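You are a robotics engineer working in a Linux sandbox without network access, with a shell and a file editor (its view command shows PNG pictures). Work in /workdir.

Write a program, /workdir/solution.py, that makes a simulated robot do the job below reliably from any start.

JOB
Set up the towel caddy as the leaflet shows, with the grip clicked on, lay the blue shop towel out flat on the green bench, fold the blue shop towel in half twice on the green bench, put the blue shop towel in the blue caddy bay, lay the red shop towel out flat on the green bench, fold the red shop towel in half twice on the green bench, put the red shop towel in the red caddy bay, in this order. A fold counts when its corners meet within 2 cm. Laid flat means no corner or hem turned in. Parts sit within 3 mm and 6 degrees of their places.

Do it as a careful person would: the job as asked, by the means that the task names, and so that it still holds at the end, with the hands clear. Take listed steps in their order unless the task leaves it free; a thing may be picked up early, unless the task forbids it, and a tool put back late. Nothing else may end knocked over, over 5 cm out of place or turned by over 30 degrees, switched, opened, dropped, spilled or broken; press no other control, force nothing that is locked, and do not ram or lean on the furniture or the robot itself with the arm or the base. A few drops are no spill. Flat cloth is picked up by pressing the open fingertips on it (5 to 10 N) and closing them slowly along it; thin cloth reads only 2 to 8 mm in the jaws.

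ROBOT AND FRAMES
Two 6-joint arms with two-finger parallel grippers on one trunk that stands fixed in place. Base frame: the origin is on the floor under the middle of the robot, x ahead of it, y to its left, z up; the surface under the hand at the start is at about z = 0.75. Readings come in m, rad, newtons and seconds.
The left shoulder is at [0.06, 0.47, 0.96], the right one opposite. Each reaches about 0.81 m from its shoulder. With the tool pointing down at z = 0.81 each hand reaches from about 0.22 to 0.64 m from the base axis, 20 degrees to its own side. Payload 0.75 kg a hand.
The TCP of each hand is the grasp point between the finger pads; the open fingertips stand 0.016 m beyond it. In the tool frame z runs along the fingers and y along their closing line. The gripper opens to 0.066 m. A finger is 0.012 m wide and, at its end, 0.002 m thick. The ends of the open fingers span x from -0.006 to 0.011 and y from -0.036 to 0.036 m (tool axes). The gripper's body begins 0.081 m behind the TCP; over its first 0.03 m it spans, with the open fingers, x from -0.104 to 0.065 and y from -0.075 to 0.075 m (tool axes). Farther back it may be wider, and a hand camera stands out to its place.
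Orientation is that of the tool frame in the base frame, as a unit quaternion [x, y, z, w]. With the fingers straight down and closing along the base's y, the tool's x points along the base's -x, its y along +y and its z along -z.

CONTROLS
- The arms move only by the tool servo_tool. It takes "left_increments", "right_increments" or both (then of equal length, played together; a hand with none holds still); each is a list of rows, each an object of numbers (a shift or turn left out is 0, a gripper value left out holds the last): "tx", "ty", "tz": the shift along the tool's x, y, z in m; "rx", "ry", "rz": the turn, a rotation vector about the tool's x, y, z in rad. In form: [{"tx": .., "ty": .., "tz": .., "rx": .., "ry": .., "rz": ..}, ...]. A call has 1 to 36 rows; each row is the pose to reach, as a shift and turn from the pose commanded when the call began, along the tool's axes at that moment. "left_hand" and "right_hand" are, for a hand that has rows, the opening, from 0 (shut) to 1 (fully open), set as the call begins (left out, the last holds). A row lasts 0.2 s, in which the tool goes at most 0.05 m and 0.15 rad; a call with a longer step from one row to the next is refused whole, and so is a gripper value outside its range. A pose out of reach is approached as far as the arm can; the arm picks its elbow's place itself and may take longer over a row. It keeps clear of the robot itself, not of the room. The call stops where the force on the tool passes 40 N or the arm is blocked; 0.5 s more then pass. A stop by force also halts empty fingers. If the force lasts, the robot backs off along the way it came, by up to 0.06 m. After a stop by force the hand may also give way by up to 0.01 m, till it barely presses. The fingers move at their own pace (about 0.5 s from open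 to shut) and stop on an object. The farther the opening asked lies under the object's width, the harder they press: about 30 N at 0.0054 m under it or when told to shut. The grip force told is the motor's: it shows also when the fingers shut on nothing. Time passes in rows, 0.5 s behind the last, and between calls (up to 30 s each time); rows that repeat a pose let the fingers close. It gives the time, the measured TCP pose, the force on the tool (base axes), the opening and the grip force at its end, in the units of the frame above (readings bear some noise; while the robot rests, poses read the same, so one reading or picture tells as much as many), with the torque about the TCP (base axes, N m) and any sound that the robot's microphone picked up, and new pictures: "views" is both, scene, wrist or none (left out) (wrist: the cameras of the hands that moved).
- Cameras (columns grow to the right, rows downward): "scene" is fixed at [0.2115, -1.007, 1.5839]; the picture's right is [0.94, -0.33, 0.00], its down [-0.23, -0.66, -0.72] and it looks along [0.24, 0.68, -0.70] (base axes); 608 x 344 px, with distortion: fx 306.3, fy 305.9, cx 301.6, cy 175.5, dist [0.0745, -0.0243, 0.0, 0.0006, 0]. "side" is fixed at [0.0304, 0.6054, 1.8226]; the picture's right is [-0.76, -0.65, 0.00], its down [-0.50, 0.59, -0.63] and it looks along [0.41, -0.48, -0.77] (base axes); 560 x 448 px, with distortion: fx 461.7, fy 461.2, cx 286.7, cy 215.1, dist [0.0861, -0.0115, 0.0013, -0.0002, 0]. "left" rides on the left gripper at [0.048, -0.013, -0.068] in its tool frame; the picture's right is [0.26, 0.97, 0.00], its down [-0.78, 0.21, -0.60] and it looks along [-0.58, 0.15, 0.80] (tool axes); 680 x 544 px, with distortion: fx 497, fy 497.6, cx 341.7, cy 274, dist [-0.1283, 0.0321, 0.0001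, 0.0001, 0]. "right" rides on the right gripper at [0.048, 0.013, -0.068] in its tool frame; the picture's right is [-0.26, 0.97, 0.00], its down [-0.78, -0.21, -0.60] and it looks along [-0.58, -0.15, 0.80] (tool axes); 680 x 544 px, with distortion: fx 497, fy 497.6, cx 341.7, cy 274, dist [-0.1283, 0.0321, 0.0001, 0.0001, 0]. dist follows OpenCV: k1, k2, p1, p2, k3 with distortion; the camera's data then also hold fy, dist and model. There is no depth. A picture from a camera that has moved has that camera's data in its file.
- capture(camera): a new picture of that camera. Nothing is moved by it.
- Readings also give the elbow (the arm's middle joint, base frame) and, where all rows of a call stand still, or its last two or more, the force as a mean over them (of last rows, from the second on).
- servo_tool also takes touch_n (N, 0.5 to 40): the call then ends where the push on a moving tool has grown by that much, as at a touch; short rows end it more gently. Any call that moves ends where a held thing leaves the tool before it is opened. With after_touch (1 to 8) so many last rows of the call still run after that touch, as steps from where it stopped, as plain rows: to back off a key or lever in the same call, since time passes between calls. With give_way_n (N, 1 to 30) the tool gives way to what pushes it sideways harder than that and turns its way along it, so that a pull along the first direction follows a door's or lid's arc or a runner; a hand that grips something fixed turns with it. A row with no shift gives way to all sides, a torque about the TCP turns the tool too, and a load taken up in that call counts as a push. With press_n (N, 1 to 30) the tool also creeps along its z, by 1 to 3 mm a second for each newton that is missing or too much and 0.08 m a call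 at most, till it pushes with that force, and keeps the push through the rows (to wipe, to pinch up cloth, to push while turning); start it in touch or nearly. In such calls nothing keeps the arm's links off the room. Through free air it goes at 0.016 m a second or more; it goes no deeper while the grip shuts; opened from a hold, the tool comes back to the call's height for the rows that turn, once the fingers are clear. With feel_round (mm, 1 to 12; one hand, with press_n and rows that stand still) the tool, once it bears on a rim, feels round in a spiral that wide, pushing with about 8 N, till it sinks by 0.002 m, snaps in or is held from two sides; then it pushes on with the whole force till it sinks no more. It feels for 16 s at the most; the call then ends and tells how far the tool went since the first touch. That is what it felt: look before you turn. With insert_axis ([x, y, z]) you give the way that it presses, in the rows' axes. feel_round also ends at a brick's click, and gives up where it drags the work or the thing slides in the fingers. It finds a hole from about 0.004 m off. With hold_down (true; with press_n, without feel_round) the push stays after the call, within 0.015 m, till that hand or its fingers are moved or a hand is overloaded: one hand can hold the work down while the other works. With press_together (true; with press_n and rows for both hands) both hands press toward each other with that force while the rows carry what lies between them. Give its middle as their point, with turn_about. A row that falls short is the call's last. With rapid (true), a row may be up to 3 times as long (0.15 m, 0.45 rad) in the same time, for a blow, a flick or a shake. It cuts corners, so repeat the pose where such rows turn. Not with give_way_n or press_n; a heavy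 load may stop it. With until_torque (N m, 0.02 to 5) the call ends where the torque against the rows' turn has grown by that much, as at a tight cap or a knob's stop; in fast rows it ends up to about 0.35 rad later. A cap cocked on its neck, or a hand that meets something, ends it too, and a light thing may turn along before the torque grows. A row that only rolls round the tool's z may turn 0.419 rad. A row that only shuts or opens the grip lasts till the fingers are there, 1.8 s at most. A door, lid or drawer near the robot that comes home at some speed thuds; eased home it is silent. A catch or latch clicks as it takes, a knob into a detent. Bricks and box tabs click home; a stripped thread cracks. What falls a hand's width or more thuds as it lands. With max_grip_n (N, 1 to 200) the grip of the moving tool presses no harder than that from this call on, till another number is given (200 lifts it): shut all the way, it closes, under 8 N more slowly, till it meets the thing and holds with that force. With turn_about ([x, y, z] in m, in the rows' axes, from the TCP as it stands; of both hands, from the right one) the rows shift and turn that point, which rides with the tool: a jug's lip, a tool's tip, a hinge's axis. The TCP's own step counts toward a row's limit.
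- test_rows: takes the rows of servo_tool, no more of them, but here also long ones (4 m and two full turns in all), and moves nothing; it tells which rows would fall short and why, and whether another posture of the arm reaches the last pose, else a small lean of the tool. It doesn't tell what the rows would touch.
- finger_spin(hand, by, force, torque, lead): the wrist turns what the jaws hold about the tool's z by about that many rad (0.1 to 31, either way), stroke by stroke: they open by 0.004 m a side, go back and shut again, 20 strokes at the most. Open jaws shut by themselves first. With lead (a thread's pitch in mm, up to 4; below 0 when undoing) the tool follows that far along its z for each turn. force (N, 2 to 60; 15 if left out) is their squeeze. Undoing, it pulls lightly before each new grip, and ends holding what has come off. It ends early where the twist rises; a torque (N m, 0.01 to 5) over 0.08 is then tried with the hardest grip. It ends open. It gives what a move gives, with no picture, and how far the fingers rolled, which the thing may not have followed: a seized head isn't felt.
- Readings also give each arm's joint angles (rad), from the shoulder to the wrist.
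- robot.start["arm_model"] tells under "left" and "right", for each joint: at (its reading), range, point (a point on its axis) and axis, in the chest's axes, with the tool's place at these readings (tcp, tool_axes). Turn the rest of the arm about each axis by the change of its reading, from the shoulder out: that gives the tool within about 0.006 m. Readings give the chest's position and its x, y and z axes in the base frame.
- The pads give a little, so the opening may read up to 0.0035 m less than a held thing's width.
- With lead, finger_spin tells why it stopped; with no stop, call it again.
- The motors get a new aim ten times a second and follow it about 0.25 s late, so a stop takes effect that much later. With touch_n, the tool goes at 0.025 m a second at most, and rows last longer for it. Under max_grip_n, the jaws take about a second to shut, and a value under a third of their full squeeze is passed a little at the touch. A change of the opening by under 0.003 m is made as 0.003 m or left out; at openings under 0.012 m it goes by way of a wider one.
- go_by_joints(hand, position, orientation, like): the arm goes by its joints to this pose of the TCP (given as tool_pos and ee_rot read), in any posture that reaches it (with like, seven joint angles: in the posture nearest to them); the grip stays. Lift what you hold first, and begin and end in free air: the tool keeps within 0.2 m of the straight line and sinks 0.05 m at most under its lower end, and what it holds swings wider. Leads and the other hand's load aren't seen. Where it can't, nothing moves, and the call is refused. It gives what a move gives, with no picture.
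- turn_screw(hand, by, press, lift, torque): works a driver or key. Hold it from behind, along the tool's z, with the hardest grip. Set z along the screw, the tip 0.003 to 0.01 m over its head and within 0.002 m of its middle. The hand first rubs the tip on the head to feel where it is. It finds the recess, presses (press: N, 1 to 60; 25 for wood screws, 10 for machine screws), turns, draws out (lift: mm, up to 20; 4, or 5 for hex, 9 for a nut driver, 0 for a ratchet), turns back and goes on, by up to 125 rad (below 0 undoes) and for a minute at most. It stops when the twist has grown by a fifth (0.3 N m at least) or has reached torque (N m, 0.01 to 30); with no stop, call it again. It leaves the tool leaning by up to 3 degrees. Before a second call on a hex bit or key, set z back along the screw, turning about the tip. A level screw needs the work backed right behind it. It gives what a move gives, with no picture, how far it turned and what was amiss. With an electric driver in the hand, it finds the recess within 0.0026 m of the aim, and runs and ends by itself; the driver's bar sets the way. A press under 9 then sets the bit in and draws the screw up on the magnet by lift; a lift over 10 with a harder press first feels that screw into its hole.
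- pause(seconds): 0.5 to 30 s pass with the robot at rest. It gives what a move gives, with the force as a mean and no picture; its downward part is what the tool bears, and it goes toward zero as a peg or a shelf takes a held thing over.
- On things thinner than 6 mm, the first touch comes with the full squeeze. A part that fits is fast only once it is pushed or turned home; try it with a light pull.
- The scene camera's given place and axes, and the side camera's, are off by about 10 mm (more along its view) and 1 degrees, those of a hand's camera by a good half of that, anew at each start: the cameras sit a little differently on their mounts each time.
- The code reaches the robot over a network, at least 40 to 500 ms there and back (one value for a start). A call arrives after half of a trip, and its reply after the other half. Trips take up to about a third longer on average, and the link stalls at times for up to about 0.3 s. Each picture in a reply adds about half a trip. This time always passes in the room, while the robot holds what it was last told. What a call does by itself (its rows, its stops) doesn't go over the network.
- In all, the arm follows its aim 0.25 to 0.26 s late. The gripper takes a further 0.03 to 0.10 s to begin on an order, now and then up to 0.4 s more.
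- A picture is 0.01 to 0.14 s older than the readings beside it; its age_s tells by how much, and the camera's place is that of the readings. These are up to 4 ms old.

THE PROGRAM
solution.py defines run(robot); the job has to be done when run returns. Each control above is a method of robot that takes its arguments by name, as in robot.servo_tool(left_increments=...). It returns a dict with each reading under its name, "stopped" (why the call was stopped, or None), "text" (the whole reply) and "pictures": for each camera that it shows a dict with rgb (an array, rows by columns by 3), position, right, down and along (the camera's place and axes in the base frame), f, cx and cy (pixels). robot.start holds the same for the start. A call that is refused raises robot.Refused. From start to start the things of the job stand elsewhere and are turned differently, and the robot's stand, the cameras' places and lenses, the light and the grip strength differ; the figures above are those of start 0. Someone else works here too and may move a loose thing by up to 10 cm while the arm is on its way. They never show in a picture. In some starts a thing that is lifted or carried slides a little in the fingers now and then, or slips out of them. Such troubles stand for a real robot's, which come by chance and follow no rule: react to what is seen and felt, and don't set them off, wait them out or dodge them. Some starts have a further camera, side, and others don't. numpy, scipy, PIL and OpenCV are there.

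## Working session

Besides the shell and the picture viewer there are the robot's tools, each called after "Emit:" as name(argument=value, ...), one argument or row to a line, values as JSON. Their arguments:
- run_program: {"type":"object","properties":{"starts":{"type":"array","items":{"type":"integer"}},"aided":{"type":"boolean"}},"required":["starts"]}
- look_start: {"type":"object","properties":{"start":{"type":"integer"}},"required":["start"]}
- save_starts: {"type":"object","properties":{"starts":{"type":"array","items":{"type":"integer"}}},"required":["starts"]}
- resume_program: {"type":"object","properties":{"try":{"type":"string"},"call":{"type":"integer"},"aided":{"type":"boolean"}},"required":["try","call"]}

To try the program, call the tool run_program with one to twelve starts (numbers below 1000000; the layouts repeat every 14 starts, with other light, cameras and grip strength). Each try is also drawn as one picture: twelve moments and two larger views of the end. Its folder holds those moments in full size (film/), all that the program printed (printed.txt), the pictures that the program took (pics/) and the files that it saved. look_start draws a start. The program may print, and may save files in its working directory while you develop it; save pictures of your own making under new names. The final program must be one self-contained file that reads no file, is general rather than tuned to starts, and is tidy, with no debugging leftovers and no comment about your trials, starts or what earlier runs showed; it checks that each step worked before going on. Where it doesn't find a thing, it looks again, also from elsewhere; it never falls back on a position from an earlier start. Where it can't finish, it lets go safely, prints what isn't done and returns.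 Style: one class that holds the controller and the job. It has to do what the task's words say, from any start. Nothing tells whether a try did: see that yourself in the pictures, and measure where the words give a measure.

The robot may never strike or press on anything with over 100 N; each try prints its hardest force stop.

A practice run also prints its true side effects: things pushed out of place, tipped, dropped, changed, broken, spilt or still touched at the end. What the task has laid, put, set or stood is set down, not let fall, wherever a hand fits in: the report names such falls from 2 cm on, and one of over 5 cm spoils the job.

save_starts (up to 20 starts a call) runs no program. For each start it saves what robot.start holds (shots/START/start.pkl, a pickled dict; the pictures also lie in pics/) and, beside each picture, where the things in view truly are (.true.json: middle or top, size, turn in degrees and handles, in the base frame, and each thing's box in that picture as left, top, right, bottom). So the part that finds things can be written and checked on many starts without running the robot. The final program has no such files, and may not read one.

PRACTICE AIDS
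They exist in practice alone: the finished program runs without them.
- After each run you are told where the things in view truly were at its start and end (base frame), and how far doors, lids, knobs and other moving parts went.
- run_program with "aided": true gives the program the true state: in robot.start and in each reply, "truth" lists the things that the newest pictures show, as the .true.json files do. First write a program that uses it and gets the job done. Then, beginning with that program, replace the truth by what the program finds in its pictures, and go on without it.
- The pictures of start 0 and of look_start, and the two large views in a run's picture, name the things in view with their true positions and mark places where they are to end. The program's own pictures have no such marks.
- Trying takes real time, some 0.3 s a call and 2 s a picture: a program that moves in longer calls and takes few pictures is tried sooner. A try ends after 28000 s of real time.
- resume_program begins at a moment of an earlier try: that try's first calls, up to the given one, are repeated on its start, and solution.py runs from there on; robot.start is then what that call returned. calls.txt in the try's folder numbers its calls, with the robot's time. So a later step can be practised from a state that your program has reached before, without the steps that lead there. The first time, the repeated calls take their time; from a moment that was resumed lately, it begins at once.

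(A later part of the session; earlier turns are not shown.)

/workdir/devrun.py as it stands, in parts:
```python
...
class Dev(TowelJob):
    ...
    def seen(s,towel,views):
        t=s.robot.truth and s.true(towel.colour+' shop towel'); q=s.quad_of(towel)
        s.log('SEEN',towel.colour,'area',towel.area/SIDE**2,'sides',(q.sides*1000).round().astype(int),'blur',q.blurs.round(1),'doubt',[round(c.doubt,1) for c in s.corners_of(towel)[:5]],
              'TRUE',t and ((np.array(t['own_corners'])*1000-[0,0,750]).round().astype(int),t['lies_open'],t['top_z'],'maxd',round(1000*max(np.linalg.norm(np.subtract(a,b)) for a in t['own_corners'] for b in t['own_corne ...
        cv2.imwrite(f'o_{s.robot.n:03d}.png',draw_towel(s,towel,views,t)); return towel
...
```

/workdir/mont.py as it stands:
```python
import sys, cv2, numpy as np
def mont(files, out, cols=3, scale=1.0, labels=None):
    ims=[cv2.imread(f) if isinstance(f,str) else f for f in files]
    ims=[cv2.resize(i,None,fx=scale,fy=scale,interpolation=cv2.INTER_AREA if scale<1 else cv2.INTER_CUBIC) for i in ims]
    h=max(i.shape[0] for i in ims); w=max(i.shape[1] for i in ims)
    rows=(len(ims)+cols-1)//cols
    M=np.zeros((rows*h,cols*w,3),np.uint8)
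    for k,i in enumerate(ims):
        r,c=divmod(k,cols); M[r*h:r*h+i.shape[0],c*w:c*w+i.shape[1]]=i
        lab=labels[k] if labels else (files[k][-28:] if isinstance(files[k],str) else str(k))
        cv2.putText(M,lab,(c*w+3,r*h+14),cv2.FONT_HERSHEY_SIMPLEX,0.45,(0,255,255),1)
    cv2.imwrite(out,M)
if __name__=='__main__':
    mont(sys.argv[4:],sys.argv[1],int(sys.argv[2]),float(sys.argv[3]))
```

Emit:
run_program(
  starts=[53,54,55,56,57,58,59,60,61,62,63,64],
  aided=true,
)

```text
start 53: the program ran to its end; ended at 656 s after 376 calls; force stops 1, the hardest at 40 N; side effects: none; picture: runs/059_start53/film.png
truly, at the start (base frame, m): towel caddy middle [0.396, -0.402, 0.772], turned -87.0 degrees; caddy divider middle [0.586, -0.393, 0.792], turned -87.0 degrees; blue name clip middle [0.258, -0.408, 0.776], turned -87.0 degrees; red name clip middle [0.354, -0.404, 0.776], turned -87.0 degrees; divider grip middle [0.446, -0.399, 0.769], turned -87.0 degrees; blue shop towel middle [0.296, 0.231, 0.768], its own corners [[0.32, 0.31, 0.751], [0.263, 0.245, 0.751], [0.245, 0.111, 0.751], [0.38, 0.222, 0.751]], 24% lying open; green bench top [0.52, -0.05, 0.75], turned -90.0 degrees; blue caddy bay top [0.296, -0.406, 0.756], turned -87.0 degrees; red shop towel middle [0.499, 0.257, 0.767], its own corners [[0.396, 0.221, 0.752], [0.456, 0.223, 0.751], [0.594, 0.3, 0.751], [0.478, 0.359, 0.751]], 28% lying open; red caddy bay top [0.49, -0.398, 0.756], turned -87.0 degrees; towel caddy leaflet middle [0.745, -0.369, 0.883], turned -87.0 degrees; mug middle [0.39, -0.77, 0.972], turned -120.0 degrees
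truly, at the end (base frame, m): towel caddy middle [0.396, -0.402, 0.772], turned -87.0 degrees; caddy divider middle [0.586, -0.393, 0.792], turned -87.0 degrees; blue name clip middle [0.251, -0.46, 0.776], turned -90.0 degrees; red name clip middle [0.381, -0.405, 0.763], turned -90.0 degrees; divider grip middle [0.446, -0.399, 0.769], turned -87.0 degrees; blue shop towel middle [0.292, -0.4, 0.765], its own corners [[0.225, -0.336, 0.76], [0.224, -0.351, 0.761], [0.223, -0.35, 0.769], [0.224, -0.336, 0.757]], 22% lying open; green bench top [0.52, -0.05, 0.75], turned -90.0 degrees; blue caddy bay top [0.296, -0.406, 0.756], turned -87.0 degrees; red shop towel middle [0.347, -0.012, 0.758], its own corners [[0.197, -0.04, 0.751], [0.324, -0.097, 0.751], [0.502, 0.037, 0.759], [0.393, 0.124, 0.751]], 53% lying open; red caddy bay top [0.49, -0.398, 0.756], turned -87.0 degrees; mug middle [0.39, -0.77, 0.972], turned -120.0 degrees; mug middle [0.57, -0.75, 0.972], turned -160.0 degrees

start 54: the program ran to its end; ended at 482 s after 321 calls; force stops 0; side effects: none; picture: runs/059_start54/film.png
truly, at the start (base frame, m): towel caddy middle [0.406, -0.404, 0.772], turned -95.0 degrees; caddy divider middle [0.595, -0.419, 0.792], turned -95.0 degrees; blue name clip middle [0.268, -0.393, 0.776], turned -95.0 degrees; red name clip middle [0.364, -0.401, 0.776], turned -95.0 degrees; divider grip middle [0.456, -0.408, 0.769], turned -95.0 degrees; blue shop towel middle [0.297, 0.231, 0.768], its own corners [[0.32, 0.31, 0.751], [0.263, 0.245, 0.751], [0.245, 0.111, 0.751], [0.38, 0.222, 0.751]], 24% lying open; green bench top [0.52, -0.05, 0.75], turned -90.0 degrees; blue caddy bay top [0.306, -0.396, 0.756], turned -95.0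 degrees; red shop towel middle [0.499, 0.257, 0.767], its own corners [[0.396, 0.22, 0.752], [0.456, 0.223, 0.751], [0.594, 0.3, 0.751], [0.478, 0.359, 0.751]], 28% lying open; red caddy bay top [0.499, -0.412, 0.756], turned -95.0 degrees
truly, at the end (base frame, m): towel caddy middle [0.406, -0.404, 0.772], turned -95.0 degrees; caddy divider middle [0.595, -0.419, 0.792], turned -95.0 degrees; blue name clip middle [0.246, -0.425, 0.776], turned -98.0 degrees; red name clip middle [0.375, -0.421, 0.776], turned -96.0 degrees; divider grip middle [0.456, -0.408, 0.769], turned -95.0 degrees; blue shop towel middle [0.306, -0.389, 0.766], its own corners [[0.364, -0.315, 0.762], [0.375, -0.335, 0.764], [0.377, -0.335, 0.757], [0.368, -0.33, 0.763]], 23% lying open; green bench top [0.52, -0.05, 0.75], turned -90.0 degrees; blue caddy bay top [0.306, -0.396, 0.756], turned -95.0 degrees; red shop towel middle [0.335, -0.029, 0.761], its own corners [[0.213, 0.007, 0.763], [0.255, -0.029, 0.754], [0.427, -0.036, 0.751], [0.445, 0.051, 0.751]], 36% lying open; red caddy bay top [0.499, -0.412, 0.756], turned -95.0 degrees; mug middle [0.39, -0.77, 0.972], turned -120.0 degrees; mug middle [0.57, -0.75, 0.972], turned -160.0 degrees

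start 55: the program ran to its end; ended at 328 s after 190 calls; force stops 1, the hardest at 40 N; side effects: none; picture: runs/059_start55/film.png
truly, at the start (base frame, m): towel caddy middle [0.405, -0.379, 0.772], turned -97.0 degrees; caddy divider middle [0.594, -0.402, 0.792], turned -97.0 degrees; blue name clip middle [0.268, -0.363, 0.776], turned -97.0 degrees; red name clip middle [0.364, -0.374, 0.776], turned -97.0 degrees; divider grip middle [0.455, -0.385, 0.769], turned -97.0 degrees; blue shop towel middle [0.296, 0.231, 0.768], its own corners [[0.32, 0.31, 0.751], [0.263, 0.245, 0.751], [0.245, 0.111, 0.751], [0.38, 0.222, 0.751]], 24% lying open; green bench top [0.52, -0.05, 0.75], turned -90.0 degrees; blue caddy bay top [0.306, -0.367, 0.756], turned -97.0 degrees; red shop towel middle [0.499, 0.257, 0.767], its own corners [[0.396, 0.221, 0.752], [0.456, 0.223, 0.751], [0.594, 0.3, 0.751], [0.478, 0.359, 0.751]], 28% lying open; red caddy bay top [0.499, -0.391, 0.756], turned -97.0 degrees; towel caddy leaflet middle [0.746, -0.374, 0.883], turned -91.0 degrees; mug middle [0.39, -0.77, 0.972], turned -120.0 degrees
truly, at the end (base frame, m): towel caddy middle [0.405, -0.379, 0.772], turned -97.0 degrees; caddy divider middle [0.594, -0.402, 0.792], turned -97.0 degrees; blue name clip middle [0.268, -0.363, 0.776], turned -97.0 degrees; red name clip middle [0.364, -0.374, 0.776], turned -97.0 degrees; divider grip middle [0.455, -0.385, 0.769], turned -97.0 degrees; blue shop towel middle [0.396, -0.012, 0.754], its own corners [[0.248, 0.036, 0.751], [0.516, 0.072, 0.751], [0.538, 0.054, 0.755], [0.264, 0.04, 0.759]], 50% lying open; green bench top [0.52, -0.05, 0.75], turned -90.0 degrees; blue caddy bay top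 [0.306, -0.367, 0.756], turned -97.0 degrees; red shop towel middle [0.499, 0.257, 0.767], its own corners [[0.396, 0.221, 0.752], [0.456, 0.223, 0.751], [0.594, 0.3, 0.751], [0.478, 0.359, 0.751]], 28% lying open; red caddy bay top [0.499, -0.391, 0.756], turned -97.0 degrees; mug middle [0.39, -0.77, 0.972], turned -120.0 degrees; mug middle [0.57, -0.75, 0.972], turned -160.0 degrees

start 56: the program ran to its end; ended at 520 s after 353 calls; force stops 0; side effects: none; picture: runs/059_start56/film.png
truly, at the start (base frame, m): towel caddy middle [0.418, -0.388, 0.772], turned -86.0 degrees; caddy divider middle [0.607, -0.373, 0.792], turned -86.0 degrees; blue name clip middle [0.28, -0.398, 0.776], turned -86.0 degrees; red name clip middle [0.376, -0.391, 0.776], turned -86.0 degrees; divider grip middle [0.467, -0.384, 0.769], turned -86.0 degrees; blue shop towel middle [0.296, 0.231, 0.768], its own corners [[0.32, 0.31, 0.751], [0.263, 0.245, 0.751], [0.245, 0.111, 0.751], [0.38, 0.222, 0.751]], 24% lying open; green bench top [0.52, -0.05, 0.75], turned -90.0 degrees; blue caddy bay top [0.318, -0.395, 0.756], turned -86.0 degrees; red shop towel middle [0.499, 0.257, 0.767], its own corners [[0.396, 0.221, 0.752], [0.456, 0.223, 0.751], [0.594, 0.3, 0.751], [0.478, 0.359, 0.751]], 28% lying open; red caddy bay top [0.511, -0.381, 0.756], turned -86.0 degrees
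truly, at the end (base frame, m): towel caddy middle [0.418, -0.388, 0.772], turned -86.0 degrees; caddy divider middle [0.607, -0.373, 0.792], turned -86.0 degrees; blue name clip middle [0.273, -0.451, 0.776], turned -90.0 degrees; red name clip middle [0.405, -0.396, 0.763], turned -94.0 degrees; divider grip middle [0.467, -0.384, 0.769], turned -86.0 degrees; blue shop towel middle [0.317, -0.389, 0.765], its own corners [[0.248, -0.328, 0.761], [0.242, -0.346, 0.759], [0.24, -0.345, 0.765], [0.248, -0.328, 0.76]], 22% lying open; green bench top [0.52, -0.05, 0.75], turned -90.0 degrees; blue caddy bay top [0.318, -0.395, 0.756], turned -86.0 degrees; red shop towel middle [0.429, -0.029, 0.756], its own corners [[0.318, 0.116, 0.751], [0.312, -0.137, 0.753], [0.556, -0.13, 0.751], [0.552, 0.065, 0.756]], 76% lying open; red caddy bay top [0.511, -0.381, 0.756], turned -86.0 degrees; mug middle [0.39, -0.77, 0.972], turned -120.0 degrees; mug middle [0.57, -0.75, 0.972], turned -160.0 degrees

start 57: the program ran to its end; ended at 525 s after 346 calls; force stops 0; side effects: none; picture: runs/059_start57/film.png
truly, at the start (base frame, m): towel caddy middle [0.417, -0.382, 0.772], turned -82.0 degrees; caddy divider middle [0.605, -0.355, 0.792], turned -82.0 degrees; blue name clip middle [0.28, -0.401, 0.776], turned -82.0 degrees; red name clip middle [0.375, -0.388, 0.776], turned -82.0 degrees; divider grip middle [0.466, -0.375, 0.769], turned -82.0 degrees; blue shop towel middle [0.296, 0.231, 0.768], its own corners [[0.32, 0.31, 0.751], [0.263, 0.245, 0.751], [0.245, 0.111, 0.751], [0.38, 0.222, 0.751]], 24% lying open; green bench top [0.52, -0.05, 0.75], turned -90.0 degrees; blue caddy bay top [0.318, -0.396, 0.756], turned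 -82.0 degrees; red shop towel middle [0.499, 0.257, 0.767], its own corners [[0.396, 0.221, 0.752], [0.456, 0.223, 0.751], [0.594, 0.3, 0.751], [0.478, 0.359, 0.751]], 28% lying open; red caddy bay top [0.51, -0.369, 0.756], turned -82.0 degrees; towel caddy leaflet middle [0.759, -0.38, 0.883], turned -90.0 degrees; mug middle [0.39, -0.77, 0.972], turned -120.0 degrees; mug middle [0.57, -0.75, 0.972], turned -160.0 degrees
truly, at the end (base frame, m): towel caddy middle [0.417, -0.382, 0.772], turned -82.0 degrees; caddy divider middle [0.605, -0.355, 0.792], turned -82.0 degrees; blue name clip middle [0.261, -0.434, 0.776], turned -64.0 degrees; red name clip middle [0.39, -0.405, 0.776], turned -85.0 degrees; divider grip middle [0.466, -0.375, 0.769], turned -82.0 degrees; blue shop towel middle [0.317, -0.386, 0.765], its own corners [[0.243, -0.33, 0.764], [0.243, -0.347, 0.762], [0.244, -0.344, 0.768], [0.242, -0.326, 0.763]], 22% lying open; green bench top [0.52, -0.05, 0.75], turned -90.0 degrees; blue caddy bay top [0.318, -0.396, 0.756], turned -82.0 degrees; red shop towel middle [0.416, -0.018, 0.757], its own corners [[0.392, 0.039, 0.751], [0.28, -0.117, 0.763], [0.519, -0.055, 0.751], [0.553, 0.059, 0.751]], 61% lying open; red caddy bay top [0.51, -0.369, 0.756], turned -82.0 degrees; mug middle [0.39, -0.77, 0.972], turned -120.0 degrees; mug middle [0.57, -0.75, 0.972], turned -160.0 degrees

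start 58: the program ran to its end; ended at 568 s after 370 calls; force stops 0; side effects: none; picture: runs/059_start58/film.png
truly, at the start (base frame, m): towel caddy middle [0.427, -0.388, 0.772], turned -96.0 degrees; caddy divider middle [0.616, -0.407, 0.792], turned -96.0 degrees; blue name clip middle [0.29, -0.374, 0.776], turned -96.0 degrees; red name clip middle [0.385, -0.383, 0.776], turned -96.0 degrees; divider grip middle [0.477, -0.393, 0.769], turned -96.0 degrees; blue shop towel middle [0.296, 0.231, 0.768], its own corners [[0.32, 0.31, 0.751], [0.263, 0.245, 0.751], [0.245, 0.111, 0.751], [0.38, 0.222, 0.751]], 24% lying open; green bench top [0.52, -0.05, 0.75], turned -90.0 degrees; blue caddy bay top [0.328, -0.377, 0.756], turned -96.0 degrees; red shop towel middle [0.499, 0.257, 0.767], its own corners [[0.396, 0.221, 0.752], [0.456, 0.223, 0.751], [0.594, 0.3, 0.751], [0.478, 0.359, 0.751]], 28% lying open; red caddy bay top [0.521, -0.398, 0.756], turned -96.0 degrees; towel caddy leaflet middle [0.759, -0.38, 0.883], turned -90.0 degrees; mug middle [0.39, -0.77, 0.972], turned -120.0 degrees
truly, at the end (base frame, m): towel caddy middle [0.427, -0.388, 0.772], turned -96.0 degrees; caddy divider middle [0.616, -0.407, 0.792], turned -96.0 degrees; blue name clip middle [0.263, -0.418, 0.776], turned -91.0 degrees; red name clip middle [0.398, -0.392, 0.776], turned -96.0 degrees; divider grip middle [0.477, -0.393, 0.769], turned -96.0 degrees; blue shop towel middle [0.328, -0.374, 0.766], its own corners [[0.266, -0.3, 0.76], [0.269, -0.314, 0.76], [0.265, -0.312, 0.767], [0.265, -0.315, 0.757]], 22% lying open; green bench top [0.52, -0.05, 0.75], turned -90.0 degrees; blue caddy bay top [0.328, -0.377, 0.756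], turned -96.0 degrees; red shop towel middle [0.412, -0.032, 0.76], its own corners [[0.265, 0.036, 0.765], [0.405, -0.17, 0.77], [0.506, -0.137, 0.751], [0.512, 0.07, 0.76]], 59% lying open; red caddy bay top [0.521, -0.398, 0.756], turned -96.0 degrees; mug middle [0.39, -0.77, 0.972], turned -120.0 degrees; mug middle [0.57, -0.75, 0.972], turned -160.0 degrees

start 59: the program ran to its end; ended at 614 s after 326 calls; force stops 1, the hardest at 40 N; side effects: none; picture: runs/059_start59/film.png
truly, at the start (base frame, m): towel caddy middle [0.408, -0.375, 0.772], turned -91.0 degrees; caddy divider middle [0.598, -0.376, 0.792], turned -91.0 degrees; blue name clip middle [0.27, -0.373, 0.776], turned -91.0 degrees; red name clip middle [0.366, -0.374, 0.776], turned -91.0 degrees; divider grip middle [0.458, -0.375, 0.769], turned -91.0 degrees; blue shop towel middle [0.297, 0.231, 0.768], its own corners [[0.32, 0.31, 0.751], [0.263, 0.245, 0.751], [0.245, 0.111, 0.751], [0.38, 0.222, 0.751]], 24% lying open; green bench top [0.52, -0.05, 0.75], turned -90.0 degrees; blue caddy bay top [0.308, -0.374, 0.756], turned -91.0 degrees; red shop towel middle [0.499, 0.257, 0.767], its own corners [[0.396, 0.22, 0.752], [0.456, 0.223, 0.751], [0.594, 0.3, 0.751], [0.478, 0.359, 0.751]], 28% lying open; red caddy bay top [0.502, -0.376, 0.756], turned -91.0 degrees; towel caddy leaflet middle [0.735, -0.35, 0.883], turned -91.0 degrees; mug middle [0.39, -0.77, 0.972], turned -120.0 degrees; mug middle [0.57, -0.75, 0.972], turned -160.0 degrees
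truly, at the end (base frame, m): towel caddy middle [0.408, -0.375, 0.772], turned -91.0 degrees; caddy divider middle [0.598, -0.376, 0.792], turned -91.0 degrees; blue name clip middle [0.261, -0.431, 0.776], turned -94.0 degrees; red name clip middle [0.377, -0.384, 0.776], turned -97.0 degrees; divider grip middle [0.458, -0.375, 0.769], turned -91.0 degrees; blue shop towel middle [0.307, -0.362, 0.765], its own corners [[0.242, -0.301, 0.764], [0.233, -0.322, 0.759], [0.234, -0.317, 0.768], [0.244, -0.289, 0.764]], 22% lying open; green bench top [0.52, -0.05, 0.75], turned -90.0 degrees; blue caddy bay top [0.308, -0.374, 0.756], turned -91.0 degrees; red shop towel middle [0.325, -0.032, 0.762], its own corners [[0.2, 0.002, 0.77], [0.244, -0.038, 0.752], [0.418, -0.04, 0.751], [0.436, 0.048, 0.751]], 36% lying open; red caddy bay top [0.502, -0.376, 0.756], turned -91.0 degrees; mug middle [0.39, -0.77, 0.972], turned -120.0 degrees; mug middle [0.57, -0.75, 0.972], turned -160.0 degrees

start 60: the program ran to its end; ended at 621 s after 360 calls; force stops 1, the hardest at 40 N; side effects: none; picture: runs/059_start60/film.png
truly, at the start (base frame, m): towel caddy middle [0.429, -0.403, 0.772], turned -94.0 degrees; caddy divider middle [0.618, -0.418, 0.792], turned -94.0 degrees; blue name clip middle [0.291, -0.393, 0.776], turned -94.0 degrees; red name clip middle [0.387, -0.4, 0.776], turned -94.0 degrees; divider grip middle [0.479, -0.407, 0.769], turned -94.0 degrees; blue shop towel middle [0.297, 0.231, 0.768], its own corners [[0.32, 0.31, 0.751], [0.263, 0.245, 0.751], [0.245, 0.111, 0.751], [0.38, 0.222, 0.751]], 24% lying open; green bench top [0.52, -0.05, 0.75], turned -90.0 degrees; blue caddy bay top [0.329, -0.396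, 0.756], turned -94.0 degrees; red shop towel middle [0.499, 0.257, 0.767], its own corners [[0.396, 0.22, 0.752], [0.456, 0.223, 0.751], [0.594, 0.3, 0.751], [0.478, 0.359, 0.751]], 28% lying open; red caddy bay top [0.522, -0.411, 0.756], turned -94.0 degrees
truly, at the end (base frame, m): towel caddy middle [0.429, -0.403, 0.772], turned -94.0 degrees; caddy divider middle [0.618, -0.418, 0.792], turned -94.0 degrees; blue name clip middle [0.281, -0.455, 0.776], turned -107.0 degrees; red name clip middle [0.395, -0.41, 0.776], turned -96.0 degrees; divider grip middle [0.479, -0.407, 0.769], turned -94.0 degrees; blue shop towel middle [0.324, -0.382, 0.765], its own corners [[0.258, -0.314, 0.76], [0.258, -0.328, 0.76], [0.242, -0.348, 0.764], [0.257, -0.325, 0.757]], 23% lying open; green bench top [0.52, -0.05, 0.75], turned -90.0 degrees; blue caddy bay top [0.329, -0.396, 0.756], turned -94.0 degrees; red shop towel middle [0.292, -0.012, 0.759], its own corners [[0.17, -0.055, 0.768], [0.229, -0.132, 0.753], [0.45, -0.034, 0.755], [0.371, 0.1, 0.751]], 54% lying open; red caddy bay top [0.522, -0.411, 0.756], turned -94.0 degrees; mug middle [0.39, -0.77, 0.972], turned -120.0 degrees; mug middle [0.57, -0.75, 0.972], turned -160.0 degrees

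start 61: the program ran to its end; ended at 558 s after 355 calls; force stops 0; side effects: none; picture: runs/059_start61/film.png
truly, at the start (base frame, m): towel caddy middle [0.402, -0.376, 0.772], turned -94.0 degrees; caddy divider middle [0.591, -0.388, 0.792], turned -94.0 degrees; blue name clip middle [0.264, -0.368, 0.776], turned -94.0 degrees; red name clip middle [0.36, -0.374, 0.776], turned -94.0 degrees; divider grip middle [0.452, -0.38, 0.769], turned -94.0 degrees; blue shop towel middle [0.297, 0.231, 0.768], its own corners [[0.32, 0.31, 0.751], [0.263, 0.245, 0.751], [0.245, 0.111, 0.751], [0.38, 0.222, 0.751]], 24% lying open; green bench top [0.52, -0.05, 0.75], turned -90.0 degrees; blue caddy bay top [0.302, -0.37, 0.756], turned -94.0 degrees; red shop towel middle [0.499, 0.257, 0.767], its own corners [[0.396, 0.22, 0.752], [0.456, 0.223, 0.751], [0.594, 0.3, 0.751], [0.478, 0.359, 0.751]], 28% lying open; red caddy bay top [0.495, -0.382, 0.756], turned -94.0 degrees
truly, at the end (base frame, m): towel caddy middle [0.402, -0.376, 0.772], turned -94.0 degrees; caddy divider middle [0.591, -0.388, 0.792], turned -94.0 degrees; blue name clip middle [0.248, -0.413, 0.776], turned -44.0 degrees; red name clip middle [0.367, -0.385, 0.776], turned -94.0 degrees; divider grip middle [0.452, -0.38, 0.769], turned -94.0 degrees; blue shop towel middle [0.298, -0.353, 0.764], its own corners [[0.231, -0.282, 0.759], [0.233, -0.296, 0.76], [0.233, -0.29, 0.767], [0.232, -0.297, 0.757]], 23% lying open; green bench top [0.52, -0.05, 0.75], turned -90.0 degrees; blue caddy bay top [0.302, -0.37, 0.756], turned -94.0 degrees; red shop towel middle [0.444, -0.031, 0.753], its own corners [[0.324, -0.178, 0.758], [0.538, -0.151, 0.751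], [0.567, 0.113, 0.758], [0.303, 0.085, 0.751]], 89% lying open; red caddy bay top [0.495, -0.382, 0.756], turned -94.0 degrees; mug middle [0.39, -0.77, 0.972], turned -120.0 degrees; mug middle [0.57, -0.75, 0.972], turned -160.0 degrees

start 62: the program ran to its end; ended at 596 s after 353 calls; force stops 0; side effects: none; picture: runs/059_start62/film.png
truly, at the start (base frame, m): towel caddy middle [0.406, -0.4, 0.772], turned -89.0 degrees; caddy divider middle [0.596, -0.398, 0.792], turned -89.0 degrees; blue name clip middle [0.268, -0.401, 0.776], turned -89.0 degrees; red name clip middle [0.364, -0.4, 0.776], turned -89.0 degrees; divider grip middle [0.456, -0.399, 0.769], turned -89.0 degrees; blue shop towel middle [0.297, 0.231, 0.768], its own corners [[0.32, 0.31, 0.751], [0.263, 0.245, 0.751], [0.245, 0.111, 0.751], [0.38, 0.222, 0.751]], 24% lying open; green bench top [0.52, -0.05, 0.75], turned -90.0 degrees; blue caddy bay top [0.306, -0.401, 0.756], turned -89.0 degrees; red shop towel middle [0.499, 0.257, 0.767], its own corners [[0.396, 0.22, 0.752], [0.456, 0.223, 0.751], [0.594, 0.3, 0.751], [0.478, 0.359, 0.751]], 28% lying open; red caddy bay top [0.5, -0.399, 0.756], turned -89.0 degrees; towel caddy leaflet middle [0.739, -0.416, 0.883], turned -91.0 degrees
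truly, at the end (base frame, m): towel caddy middle [0.406, -0.4, 0.772], turned -89.0 degrees; caddy divider middle [0.596, -0.398, 0.792], turned -89.0 degrees; blue name clip middle [0.251, -0.445, 0.776], turned -65.0 degrees; red name clip middle [0.374, -0.427, 0.776], turned -93.0 degrees; divider grip middle [0.456, -0.399, 0.769], turned -89.0 degrees; blue shop towel middle [0.307, -0.392, 0.765], its own corners [[0.243, -0.315, 0.761], [0.237, -0.344, 0.76], [0.236, -0.342, 0.768], [0.24, -0.332, 0.758]], 24% lying open; green bench top [0.52, -0.05, 0.75], turned -90.0 degrees; blue caddy bay top [0.306, -0.401, 0.756], turned -89.0 degrees; red shop towel middle [0.421, -0.038, 0.757], its own corners [[0.372, 0.078, 0.751], [0.289, -0.15, 0.757], [0.498, -0.081, 0.751], [0.521, 0.082, 0.757]], 69% lying open; red caddy bay top [0.5, -0.399, 0.756], turned -89.0 degrees; mug middle [0.39, -0.77, 0.972], turned -120.0 degrees; mug middle [0.57, -0.75, 0.972], turned -160.0 degrees

start 63: the program ran to its end; ended at 532 s after 356 calls; force stops 0; side effects: none; picture: runs/059_start63/film.png
truly, at the start (base frame, m): towel caddy middle [0.422, -0.408, 0.772], turned -100.0 degrees; caddy divider middle [0.61, -0.44, 0.792], turned -100.0 degrees; blue name clip middle [0.286, -0.384, 0.776], turned -100.0 degrees; red name clip middle [0.381, -0.4, 0.776], turned -100.0 degrees; divider grip middle [0.472, -0.416, 0.769], turned -100.0 degrees; blue shop towel middle [0.297, 0.231, 0.768], its own corners [[0.32, 0.31, 0.751], [0.263, 0.245, 0.751], [0.245, 0.111, 0.751], [0.38, 0.222, 0.751]], 24% lying open; blue caddy bay top [0.324, -0.391, 0.756], turned -100.0 degrees; red shop towel middle [0.499, 0.257, 0.767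], its own corners [[0.396, 0.22, 0.752], [0.456, 0.223, 0.751], [0.594, 0.3, 0.751], [0.478, 0.359, 0.751]], 28% lying open; red caddy bay top [0.515, -0.424, 0.756], turned -100.0 degrees; towel caddy leaflet middle [0.759, -0.38, 0.883], turned -90.0 degrees; mug middle [0.39, -0.77, 0.972], turned -120.0 degrees
truly, at the end (base frame, m): towel caddy middle [0.422, -0.408, 0.772], turned -100.0 degrees; caddy divider middle [0.61, -0.44, 0.792], turned -100.0 degrees; blue name clip middle [0.266, -0.433, 0.776], turned -100.0 degrees; red name clip middle [0.388, -0.412, 0.776], turned -98.0 degrees; divider grip middle [0.472, -0.416, 0.769], turned -100.0 degrees; blue shop towel middle [0.322, -0.383, 0.766], its own corners [[0.268, -0.305, 0.763], [0.271, -0.317, 0.763], [0.272, -0.316, 0.771], [0.266, -0.311, 0.758]], 22% lying open; green bench top [0.52, -0.05, 0.75], turned -90.0 degrees; blue caddy bay top [0.324, -0.391, 0.756], turned -100.0 degrees; red shop towel middle [0.33, -0.027, 0.757], its own corners [[0.251, -0.16, 0.751], [0.441, -0.127, 0.754], [0.438, 0.12, 0.76], [0.274, 0.092, 0.751]], 69% lying open; red caddy bay top [0.515, -0.424, 0.756], turned -100.0 degrees; mug middle [0.39, -0.77, 0.972], turned -120.0 degrees; mug middle [0.57, -0.75, 0.972], turned -160.0 degrees

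start 64: the program ran to its end; ended at 267 s after 165 calls; force stops 0; side effects: none; picture: runs/059_start64/film.png
truly, at the start (base frame, m): towel caddy middle [0.422, -0.39, 0.772], turned -95.0 degrees; caddy divider middle [0.611, -0.407, 0.792], turned -95.0 degrees; blue name clip middle [0.285, -0.377, 0.776], turned -95.0 degrees; red name clip middle [0.38, -0.386, 0.776], turned -95.0 degrees; divider grip middle [0.472, -0.394, 0.769], turned -95.0 degrees; blue shop towel middle [0.297, 0.231, 0.768], its own corners [[0.32, 0.31, 0.751], [0.263, 0.245, 0.751], [0.245, 0.111, 0.751], [0.38, 0.222, 0.751]], 24% lying open; blue caddy bay top [0.322, -0.381, 0.756], turned -95.0 degrees; red shop towel middle [0.499, 0.257, 0.767], its own corners [[0.396, 0.22, 0.752], [0.456, 0.223, 0.751], [0.594, 0.3, 0.751], [0.478, 0.359, 0.751]], 28% lying open; red caddy bay top [0.516, -0.398, 0.756], turned -95.0 degrees; towel caddy leaflet middle [0.759, -0.38, 0.883], turned -90.0 degrees
truly, at the end (base frame, m): towel caddy middle [0.422, -0.39, 0.772], turned -95.0 degrees; caddy divider middle [0.611, -0.407, 0.792], turned -95.0 degrees; blue name clip middle [0.285, -0.377, 0.776], turned -95.0 degrees; red name clip middle [0.38, -0.386, 0.776], turned -95.0 degrees; divider grip middle [0.472, -0.394, 0.769], turned -95.0 degrees; blue shop towel middle [0.374, 0.003, 0.752], its own corners [[0.247, 0.128, 0.751], [0.257, -0.146, 0.751], [0.524, -0.121, 0.756], [0.489, 0.153, 0.751]], 94% lying open; green bench top [0.52, -0.05, 0.75], turned -90.0 degrees; blue caddy bay top [0.322, -0.381, 0.756], turned -95.0 degrees; red shop towel middle [0.499, 0.257, 0.767], its own corners [[0.396, 0.22, 0.752], [0.456,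 0.223, 0.751], [0.594, 0.3, 0.751], [0.478, 0.359, 0.751]], 28% lying open; red caddy bay top [0.516, -0.398, 0.756], turned -95.0 degrees; mug middle [0.39, -0.77, 0.972], turned -120.0 degrees; mug middle [0.57, -0.75, 0.972], turned -160.0 degrees
```

```bash
cd /workdir; cat > an5.py <<'E'
# per start: flatten passes, fold components
import sys,glob,re,numpy as np
f=lambda a:str(np.round(a).astype(int).tolist()).replace(' ','')
def arr(l,tag): return np.array(eval('[['+l.split(tag)[1].split('[[',1)[1].lstrip('[').split(']]')[0]+']]'),float)
for d in sorted(glob.glob(f'runs/{sys.argv[1]}*')):
    L=open(d+'/log.txt').read().split('\n'); T=eval(L[0].split('TUNE')[1]) if 'TUNE' in L[0] else {}
    print('==',d[5:],*[f'{k}={T.get(k)}' for k in sys.argv[2:]]); st=None; out=''
    for i,l in enumerate(L):
        if 'STATE' in l:
            c,n=l.split()[-2:]; seen=[x for x in L[:i] if 'SEEN' in x][-1]; C=arr(seen,'TRUE') if 'TRUE [[' in seen else None
            if st and st[0]!=c: print(out); out=''
            folded=st and st[0]==c and any('TRUE plumb' in x for x in L[st[2]:i])
            if folded and C is not None:
                P=arr([x for x in L[st[2]:i] if 'TRUE plumb' in x][-1],'plumb'); wd=[x for x in L[st[2]:i] if 'widths' in x]; wd=f(np.array(eval(wd[-1].split('widths')[1]))*1e4) if wd else ''
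                if st[1]=='0':
                    o=np.argsort(-P[:,1]); prs=[sorted(p,key=lambda k:P[k,0]) for p in (o[:2],o[2:])]
                    out+=f' |F1 hang{f([P[a,2]-P[b,2] for a,b in prs])} gap{f([np.linalg.norm(C[a]-C[b]) for a,b in prs])} z{f(C[:,2].max())} {wd}>{n}'
                else:
                    o=np.argsort(-P[:,0]); R=(C[o]-C[o[0]]*[1,1,0])*[-1,1,1]
                    out+=f' |F2 hang{f(P[o[1:],2]-P[o[0],2])} x{f(R[1:,0])} y{f(R[1:,1])} z{f(R[:,2])} MAX {round(max(np.linalg.norm(a-b) for a in C for b in C))} {wd}>{n}'
            else: out+=f' {c[0]}{n[0]}'+(':'+seen.split('area')[1].split()[0][1:4] if n in('None','0') else '')
            st=(c,n,i)
        if any(k in l for k in ('TROUBLE','lost early','jammed','FAILED','Traceback','40 N','left the tool')): out+=' !'+[k for k in ('TROUBLE','lost early','jammed','FAILED','Traceback','40 N','left the tool') if k in l][0]
        if 'TRUE in bay' in l or ('SEEN' in l and any('TRUE in bay' in x for x in L[i-3:i])): out+=' bay'+re.findall(r"maxd'?,? (\d+)",l)[0]
    print(out)
E
python3 an5.py 059 ease rise lean tease
```

```text
== 059_start53 ease=[None, None] rise=0.002 lean=1.0 tease=True
 bN:.23 bN:.24 !40 N bN:.91 b0:.94 b0:.95 b0:.95 |F1 hang[-1,1] gap[7,7] z10 [25,18]>1 b1 !jammed |F2 hang[-10,-7,-6] x[11,7,13] y[3,4,5] z[1,1,3,11] MAX 17 [40,40]>2 b2 bay19 bay213
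 rN:.27 rN:.38 rN:.55 rN:.53 !FAILED
== 059_start54 ease=[0.02, 0.02] rise=0.002 lean=1.0 tease=False
 bN:.23 bN:.24 b0:.95 b0:.96 b0:.95 |F1 hang[-3,2] gap[7,8] z3 [20,22]>1 b1 |F2 hang[1,-22,-4] x[1,32,14] y[-3,-24,-15] z[1,7,1,7] MAX 40 [38,36]>2 b2 bay24 bay214
 rN:.27 rN:.30 rN:.35 rN:.35 !FAILED
== 059_start55 ease=[0.014, 0.014] rise=0.002 lean=1.0 tease=True
 bN:.23 bN:.24 !40 N b0:.93 b0:.94 b0:.93 |F1 hang[-6,-5] gap[19,29] z9 [20,20]>1 !FAILED
== 059_start56 ease=[0.026, 0.026] rise=0.002 lean=1.0 tease=False
 bN:.23 bN:.24 b0:.94 b0:.95 b0:.95 |F1 hang[-3,2] gap[5,5] z4 [20,22]>1 b1 !left the tool |F2 hang[3,-13,5] x[0,17,4] y[-4,10,-4] z[1,2,3,8] MAX 22 [34,45]>2 b2 bay19 bay213
 rN:.27 rN:.35 rN:.35 rN:.75 !FAILED
== 059_start57 ease=[None, None] rise=0.002 lean=1.4 tease=False
 bN:.23 bN:.24 b0:.93 b0:.95 b0:.95 |F1 hang[-5,2] gap[7,9] z5 [22,22]>1 b1 !jammed |F2 hang[-15,3,4] x[23,6,11] y[9,3,1] z[2,2,3,10] MAX 25 [31,36]>2 b2 bay21 bay213
 rN:.27 rN:.32 rN:.33 rN:.61 !FAILED
== 059_start58 ease=[0.02, 0.02] rise=0.002 lean=1.4 tease=True
 bN:.23 bN:.24 b0:.95 b0:.95 b0:.95 |F1 hang[-3,2] gap[12,9] z8 [20,20]>1 b1 !left the tool !left the tool |F2 hang[-9,-2,-2] x[15,7,10] y[4,12,5] z[1,1,3,9] MAX 16 [31,50]>2 b2 bay15 bay213
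 rN:.27 rN:.37 rN:.68 rN:.59 !FAILED
== 059_start59 ease=[0.014, 0.014] rise=0.002 lean=1.4 tease=False
 bN:.23 bN:.24 !40 N b0:.95 b0:.96 b0:.96 |F1 hang[-2,0] gap[6,8] z8 [21,21]>1 b1 !left the tool |F2 hang[-15,2,5] x[19,-5,2] y[9,-5,-5] z[3,3,2,10] MAX 28 [34,36]>2 b2 bay35 bay214
 rN:.27 rN:.30 rN:.35 rN:.35 !FAILED
== 059_start60 ease=[0.026, 0.026] rise=0.002 lean=1.4 tease=True
 bN:.24 bN:.24 !40 N b0:.94 b0:.95 b0:.95 |F1 hang[-3,0] gap[12,10] z9 [19,20]>1 b1 |F2 hang[-15,-4,-1] x[17,6,7] y[8,5,1] z[2,2,3,12] MAX 19 [31,37]>2 b2 bay39 bay214
 rN:.27 rN:.37 rN:.51 rN:.53 !FAILED
== 059_start61 ease=[None, None] rise=0.0 lean=1.0 tease=True
 bN:.23 bN:.24 b0:.93 b0:.96 b0:.95 |F1 hang[-4,1] gap[9,6] z10 [19,26]>1 b1 |F2 hang[-10,-8,-6] x[15,4,20] y[0,4,10] z[1,1,3,8] MAX 23 [34,38]>2 b2 bay15 bay214
 rN:.27 rN:.37 rN:.82 rN:.89 !FAILED
== 059_start62 ease=[0.02, 0.02] rise=0.0 lean=1.0 tease=False
 bN:.23 bN:.24 b0:.94 b0:.95 b0:.96 |F1 hang[-4,2] gap[7,9] z6 [22,24]>1 b1 !jammed |F2 hang[17,16,16] x[-23,-21,-16] y[-9,-5,-8] z[2,3,5,10] MAX 25 [35,38]>2 b2 bay29 bay214
 rN:.27 rN:.35 rN:.35 rN:.69 !FAILED
== 059_start63 ease=[0.014, 0.014] rise=0.0 lean=1.0 tease=True
 bN:.23 bN:.24 b0:.94 b0:.95 b0:.95 |F1 hang[-2,2] gap[11,8] z9 [26,20]>1 b1 !left the tool |F2 hang[-12,-7,-6] x[14,8,12] y[3,9,7] z[2,1,3,11] MAX 17 [33,44]>2 b2 bay15 bay214
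 rN:.27 rN:.37 rN:.37 rN:.69 !FAILED
== 059_start64 ease=[0.026, 0.026] rise=0.0 lean=1.0 tease=False
 bN:.23 bN:.24 b0:.94 bN:.92 b0:.94 bN:.90 !FAILED
```

```bash
cd /workdir; for k in 53 58 60 61 63 54 56; do echo "== $k"; awk '/STATE red/{f=1} f' runs/059_start$k/log.txt | grep -E "pairs|other|pinched|TEXT|towed|slide|hanging|lost|stretched|TROUBLE" | cut -c1-170; done; cat so.py
```

```text
== 53
[295 516s] towed [[[-1.9, -0.304, -1.5], [485.2, 406.8, 751.2]]]
[303 528s] pairs [[2.6, [0.482, 0.415], [0.402, 0.217]], [3.3, [0.482, 0.415], [0.576, 0.345]], [3.6, [0.482, 0.415], [0.42, 0.284]]]
[311 538s] slide left 13 22.0 0.0 -0.00123
[321 560s] pairs [[2.9, [0.347, 0.095], [0.528, 0.0788]], [4.1, [0.321, 0.0525], [0.528, 0.0788]], [4.7, [0.347, 0.095], [0.502, -0.025]]]
[329 571s] slide left 13 -84.9 0.0 -0.00147
[339 590s] pairs [[1.6, [0.381, 0.127], [0.202, -0.0337]], [2.3, [0.202, -0.0337], [0.291, -0.12]], [3.2, [0.331, 0.116], [0.202, -0.0337]]]
[339 590s] other leg left {1: 0.0, -1: 0.0308}
[347 604s] towed [[[2.7, 4.4, -1.0], [290.8, 107.1, 751.2]], [[-6.4, 1.9, 0.462], [291.0, -137.1, 751.2]]]
[357 621s] stretched 2 [39.6, 22.8] [[329.4, 115.3, 750.0], [287.6, -119.3, 750.0]]
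[365 638s] pinched None [[[0.115, 0.685, -0.167], 0.0025, 0.2], [[1.7, -1.5, 0.406], 0.0061, 0.2]]
[376 655s] TOWEL FAILED red the red towel is not folded and stowed
== 58
[277 425s] towed [[[-0.239, -3.3, 1.1], [486.0, 405.9, 751.2]]]
[285 435s] pairs [[3.5, [0.483, 0.408], [0.401, 0.219]], [3.5, [0.483, 0.408], [0.577, 0.335]], [3.8, [0.483, 0.408], [0.422, 0.279]]]
[293 444s] slide left 13 23.5 0.0 0.000948
[303 464s] pairs [[1.8, [0.343, 0.0927], [0.362, -0.123]], [2.9, [0.343, 0.0927], [0.526, 0.0798]], [4.1, [0.526, 0.0798], [0.362, -0.123]]]
[303 464s] other leg left {1: 0.0, -1: 0.0238}
[303 464s] other leg right {1: 0.00804, -1: 0.000755}
[311 474s] pinched None [[[0.582, -2.9, 2.2], 0.0022, 0.5], [[0.413, 0.202, 1.9], 0.0022, 0.2]]
[320 486s] hanging 126.0 [0.0021, 0.002]
[333 509s] pairs [[4.3, [0.268, 0.126], [0.451, 0.116]], [5.0, [0.451, 0.116], [0.464, -0.00917]]]
[341 523s] towed [[[-4.5, -4.6, 1.7], [492.3, 107.6, 751.2]], [[-3.7, 3.3, 2.1], [492.5, -137.7, 751.2]]]
[351 540s] stretched 6 [2.1, 11.1] [[490.3, 109.9, 750.0], [495.1, -132.2, 750.0]]
[351 540s] other leg left {1: 0.00756, -1: 0.0}
[351 540s] other leg right {1: 0.000676, -1: 0.0235}
[359 552s] pinched None [[[0.0873, -0.148, 1.0], 0.0008, 0.2], [[-0.234, 1.9, 1.7], 0.002, 0.2]]
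[370 568s] TOWEL FAILED red the red towel is not folded and stowed
== 60
[278 483s] towed [[[-0.603, -2.5, 1.5], [488.4, 403.8, 751.2]]]
[286 494s] pairs [[3.8, [0.487, 0.408], [0.404, 0.217]], [4.0, [0.487, 0.408], [0.573, 0.339]], [4.2, [0.487, 0.408], [0.423, 0.275]]]
[294 506s] slide left 13 23.4 0.0 0.00173
[304 527s] pairs [[3.6, [0.339, 0.0913], [0.367, -0.123]], [4.0, [0.339, 0.0913], [0.521, 0.088]], [5.0, [0.339, 0.0913], [0.51, -0.00837]]]
[304 527s] other leg left {1: 0.0, -1: 0.0216}
[312 539s] pinched None [[[-0.739, -1.5, 2.7], 0.002, 0.3], [[0.85, 0.0413, 1.6], 0.0036, 0.35]]
[321 554s] hanging 126.0 [0.002, 0.0024]
[342 591s] pairs [[2.2, [0.273, 0.115], [0.421, 0.0828]], [2.3, [0.242, 0.102], [0.421, 0.0828]], [2.4, [0.421, 0.0828], [0.342, -0.171]]]
[350 603s] slide left 13 -77.6 0.0 0.000996
[360 620s] TOWEL FAILED red the red towel is not folded and stowed
== 61
[273 424s] towed [[[-1.6, -1.3, -1.6], [484.8, 406.3, 751.2]]]
[281 434s] pairs [[3.3, [0.481, 0.412], [0.401, 0.22]], [3.3, [0.481, 0.412], [0.421, 0.281]], [3.4, [0.481, 0.412], [0.575, 0.34]]]
[289 443s] slide left 13 22.6 0.0 -0.0011
[299 463s] pairs [[3.0, [0.341, 0.0917], [0.362, -0.121]], [3.0, [0.341, 0.0917], [0.523, 0.0838]], [4.4, [0.341, 0.0917], [0.507, -0.0144]]]
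[299 463s] other leg left {1: 0.0, -1: 0.0251}
[299 463s] other leg right {1: 0.00648, -1: 0.0}
[307 478s] pinched None [[[0.977, -3.5, 0.836], 0.0022, 0.5], [[1.3, -0.911, 2.1], 0.0026, 0.2]]
[316 490s] hanging 126.0 [0.0021, 0.0024]
[329 512s] pairs [[2.3, [0.463, 0.146], [0.481, -0.103]], [5.0, [0.481, -0.103], [0.228, -0.142]]]
[337 528s] pinched None [[[-1.3, -0.381, -0.357], 0.0021, 0.2], [[-0.546, -0.789, 1.4], 0.0037, 0.2]]
[342 535s] hanging 126.0 [0.0021, 0.0022]
[355 558s] TOWEL FAILED red the red towel is not folded and stowed
== 63
[277 417s] towed [[[-3.5, -0.375, -3.8], [492.5, 401.2, 751.2]]]
[285 427s] pairs [[3.1, [0.487, 0.407], [0.406, 0.211]], [3.4, [0.487, 0.407], [0.577, 0.34]], [3.7, [0.487, 0.407], [0.426, 0.275]]]
[293 435s] slide left 13 22.6 0.0 -0.00272
[303 454s] pairs [[3.4, [0.344, 0.0949], [0.366, -0.122]], [3.6, [0.344, 0.0949], [0.526, 0.085]], [4.9, [0.344, 0.0949], [0.336, -0.0678]]]
[303 454s] other leg left {1: 0.0, -1: 0.0244}
[311 464s] pinched None [[[-0.811, 0.021, 1.1], 0.0, 0.25], [[2.2, -0.752, 1.4], 0.002, 0.35]]
[322 480s] pairs [[4.1, [0.337, 0.0807], [0.334, -0.0762]], [4.3, [0.31, 0.0387], [0.334, -0.0762]], [4.5, [0.337, 0.0807], [0.386, -0.124]]]
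[322 480s] other leg left {1: 0.0, -1: 0.0445}
[330 495s] pinched None [[[-1.3, -1.9, 0.879], 0.0022, 0.35], [[5.1, 1.8, 4.3], 0.0035, 0.7]]
[343 510s] hanging 123.3 [0.002, 0.0022]
[356 532s] TOWEL FAILED red the red towel is not folded and stowed
== 54
[269 405s] pairs [[2.2, [0.478, 0.359], [0.595, 0.307]], [3.5, [0.478, 0.359], [0.401, 0.227]], [3.6, [0.442, 0.327], [0.595, 0.307]]]
[277 414s] slide left 13 -45.8 0.0 0.00163
[287 434s] pairs []
[287 434s] pairs []
[293 442s] towed [[[-4.0, -4.8, 1.6], [515.4, 109.0, 751.2]]]
[303 457s] pairs [[3.9, [0.516, 0.108], [0.545, -0.0134]], [6.3, [0.47, 0.114], [0.545, -0.0134]]]
[311 467s] slide left 13 -13.5 0.0 -0.000788
[321 482s] TOWEL FAILED red the red towel is not folded and stowed
== 56
[271 398s] pairs [[2.0, [0.475, 0.358], [0.591, 0.307]], [3.3, [0.475, 0.358], [0.395, 0.222]], [3.5, [0.439, 0.326], [0.591, 0.307]]]
[279 407s] slide left 13 -45.8 0.0 0.00196
[289 426s] pairs [[4.4, [0.47, 0.0802], [0.289, 0.00466]], [4.5, [0.47, 0.0802], [0.529, -0.021]], [4.8, [0.421, 0.0821], [0.529, -0.021]]]
[295 434s] towed [[[-2.0, -4.6, 0.653], [507.8, 110.7, 751.2]]]
[305 451s] pairs [[4.3, [0.511, 0.112], [0.544, -0.0114]], [5.4, [0.465, 0.118], [0.544, -0.0114]]]
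[313 460s] slide left 13 -15.1 0.0 -0.000749
[323 475s] pairs [[3.5, [0.444, 0.0526], [0.463, -0.0677]], [5.2, [0.402, 0.0734], [0.463, -0.0677]]]
[331 487s] pinched None [[[1.3, -1.4, 1.4], 0.002, 0.55], [[1.8, 2.4, 3.0], 0.0022, 0.6]]
[340 498s] hanging 82.9 [0.002, 0.0022]
[353 520s] TOWEL FAILED red the red towel is not folded and stowed
import sys,glob,os,cv2
from mont import mont
fs=sum([sorted(glob.glob(f'/workdir/runs/{k}*/o_*.png')) for k in sys.argv[1].split(',')],[])
if len(sys.argv)>4: fs=eval('fs['+sys.argv[4]+']')
mont(fs,'/workdir/v/a.png',int(sys.argv[2]),float(sys.argv[3]),[f.split('/')[-2][:3]+f.split('/')[-2][9:]+' '+os.path.basename(f)[2:-4] for f in fs]); print(len(fs))
```

```bash
cd /workdir; python3 - <<'E'
from mont import mont
fs=[];
for k,ns in ((58,(303,333,351,370)),(60,(304,342)),(61,(299,329,355)),(63,(303,322,356))):
    fs+=[f'runs/059_start{k}/o_{n}.png' for n in ns]
mont(fs,'v/a.png',4,1,[f[14:16]+' '+f[-7:-4] for f in fs])
E
```

```text
(no output)
```

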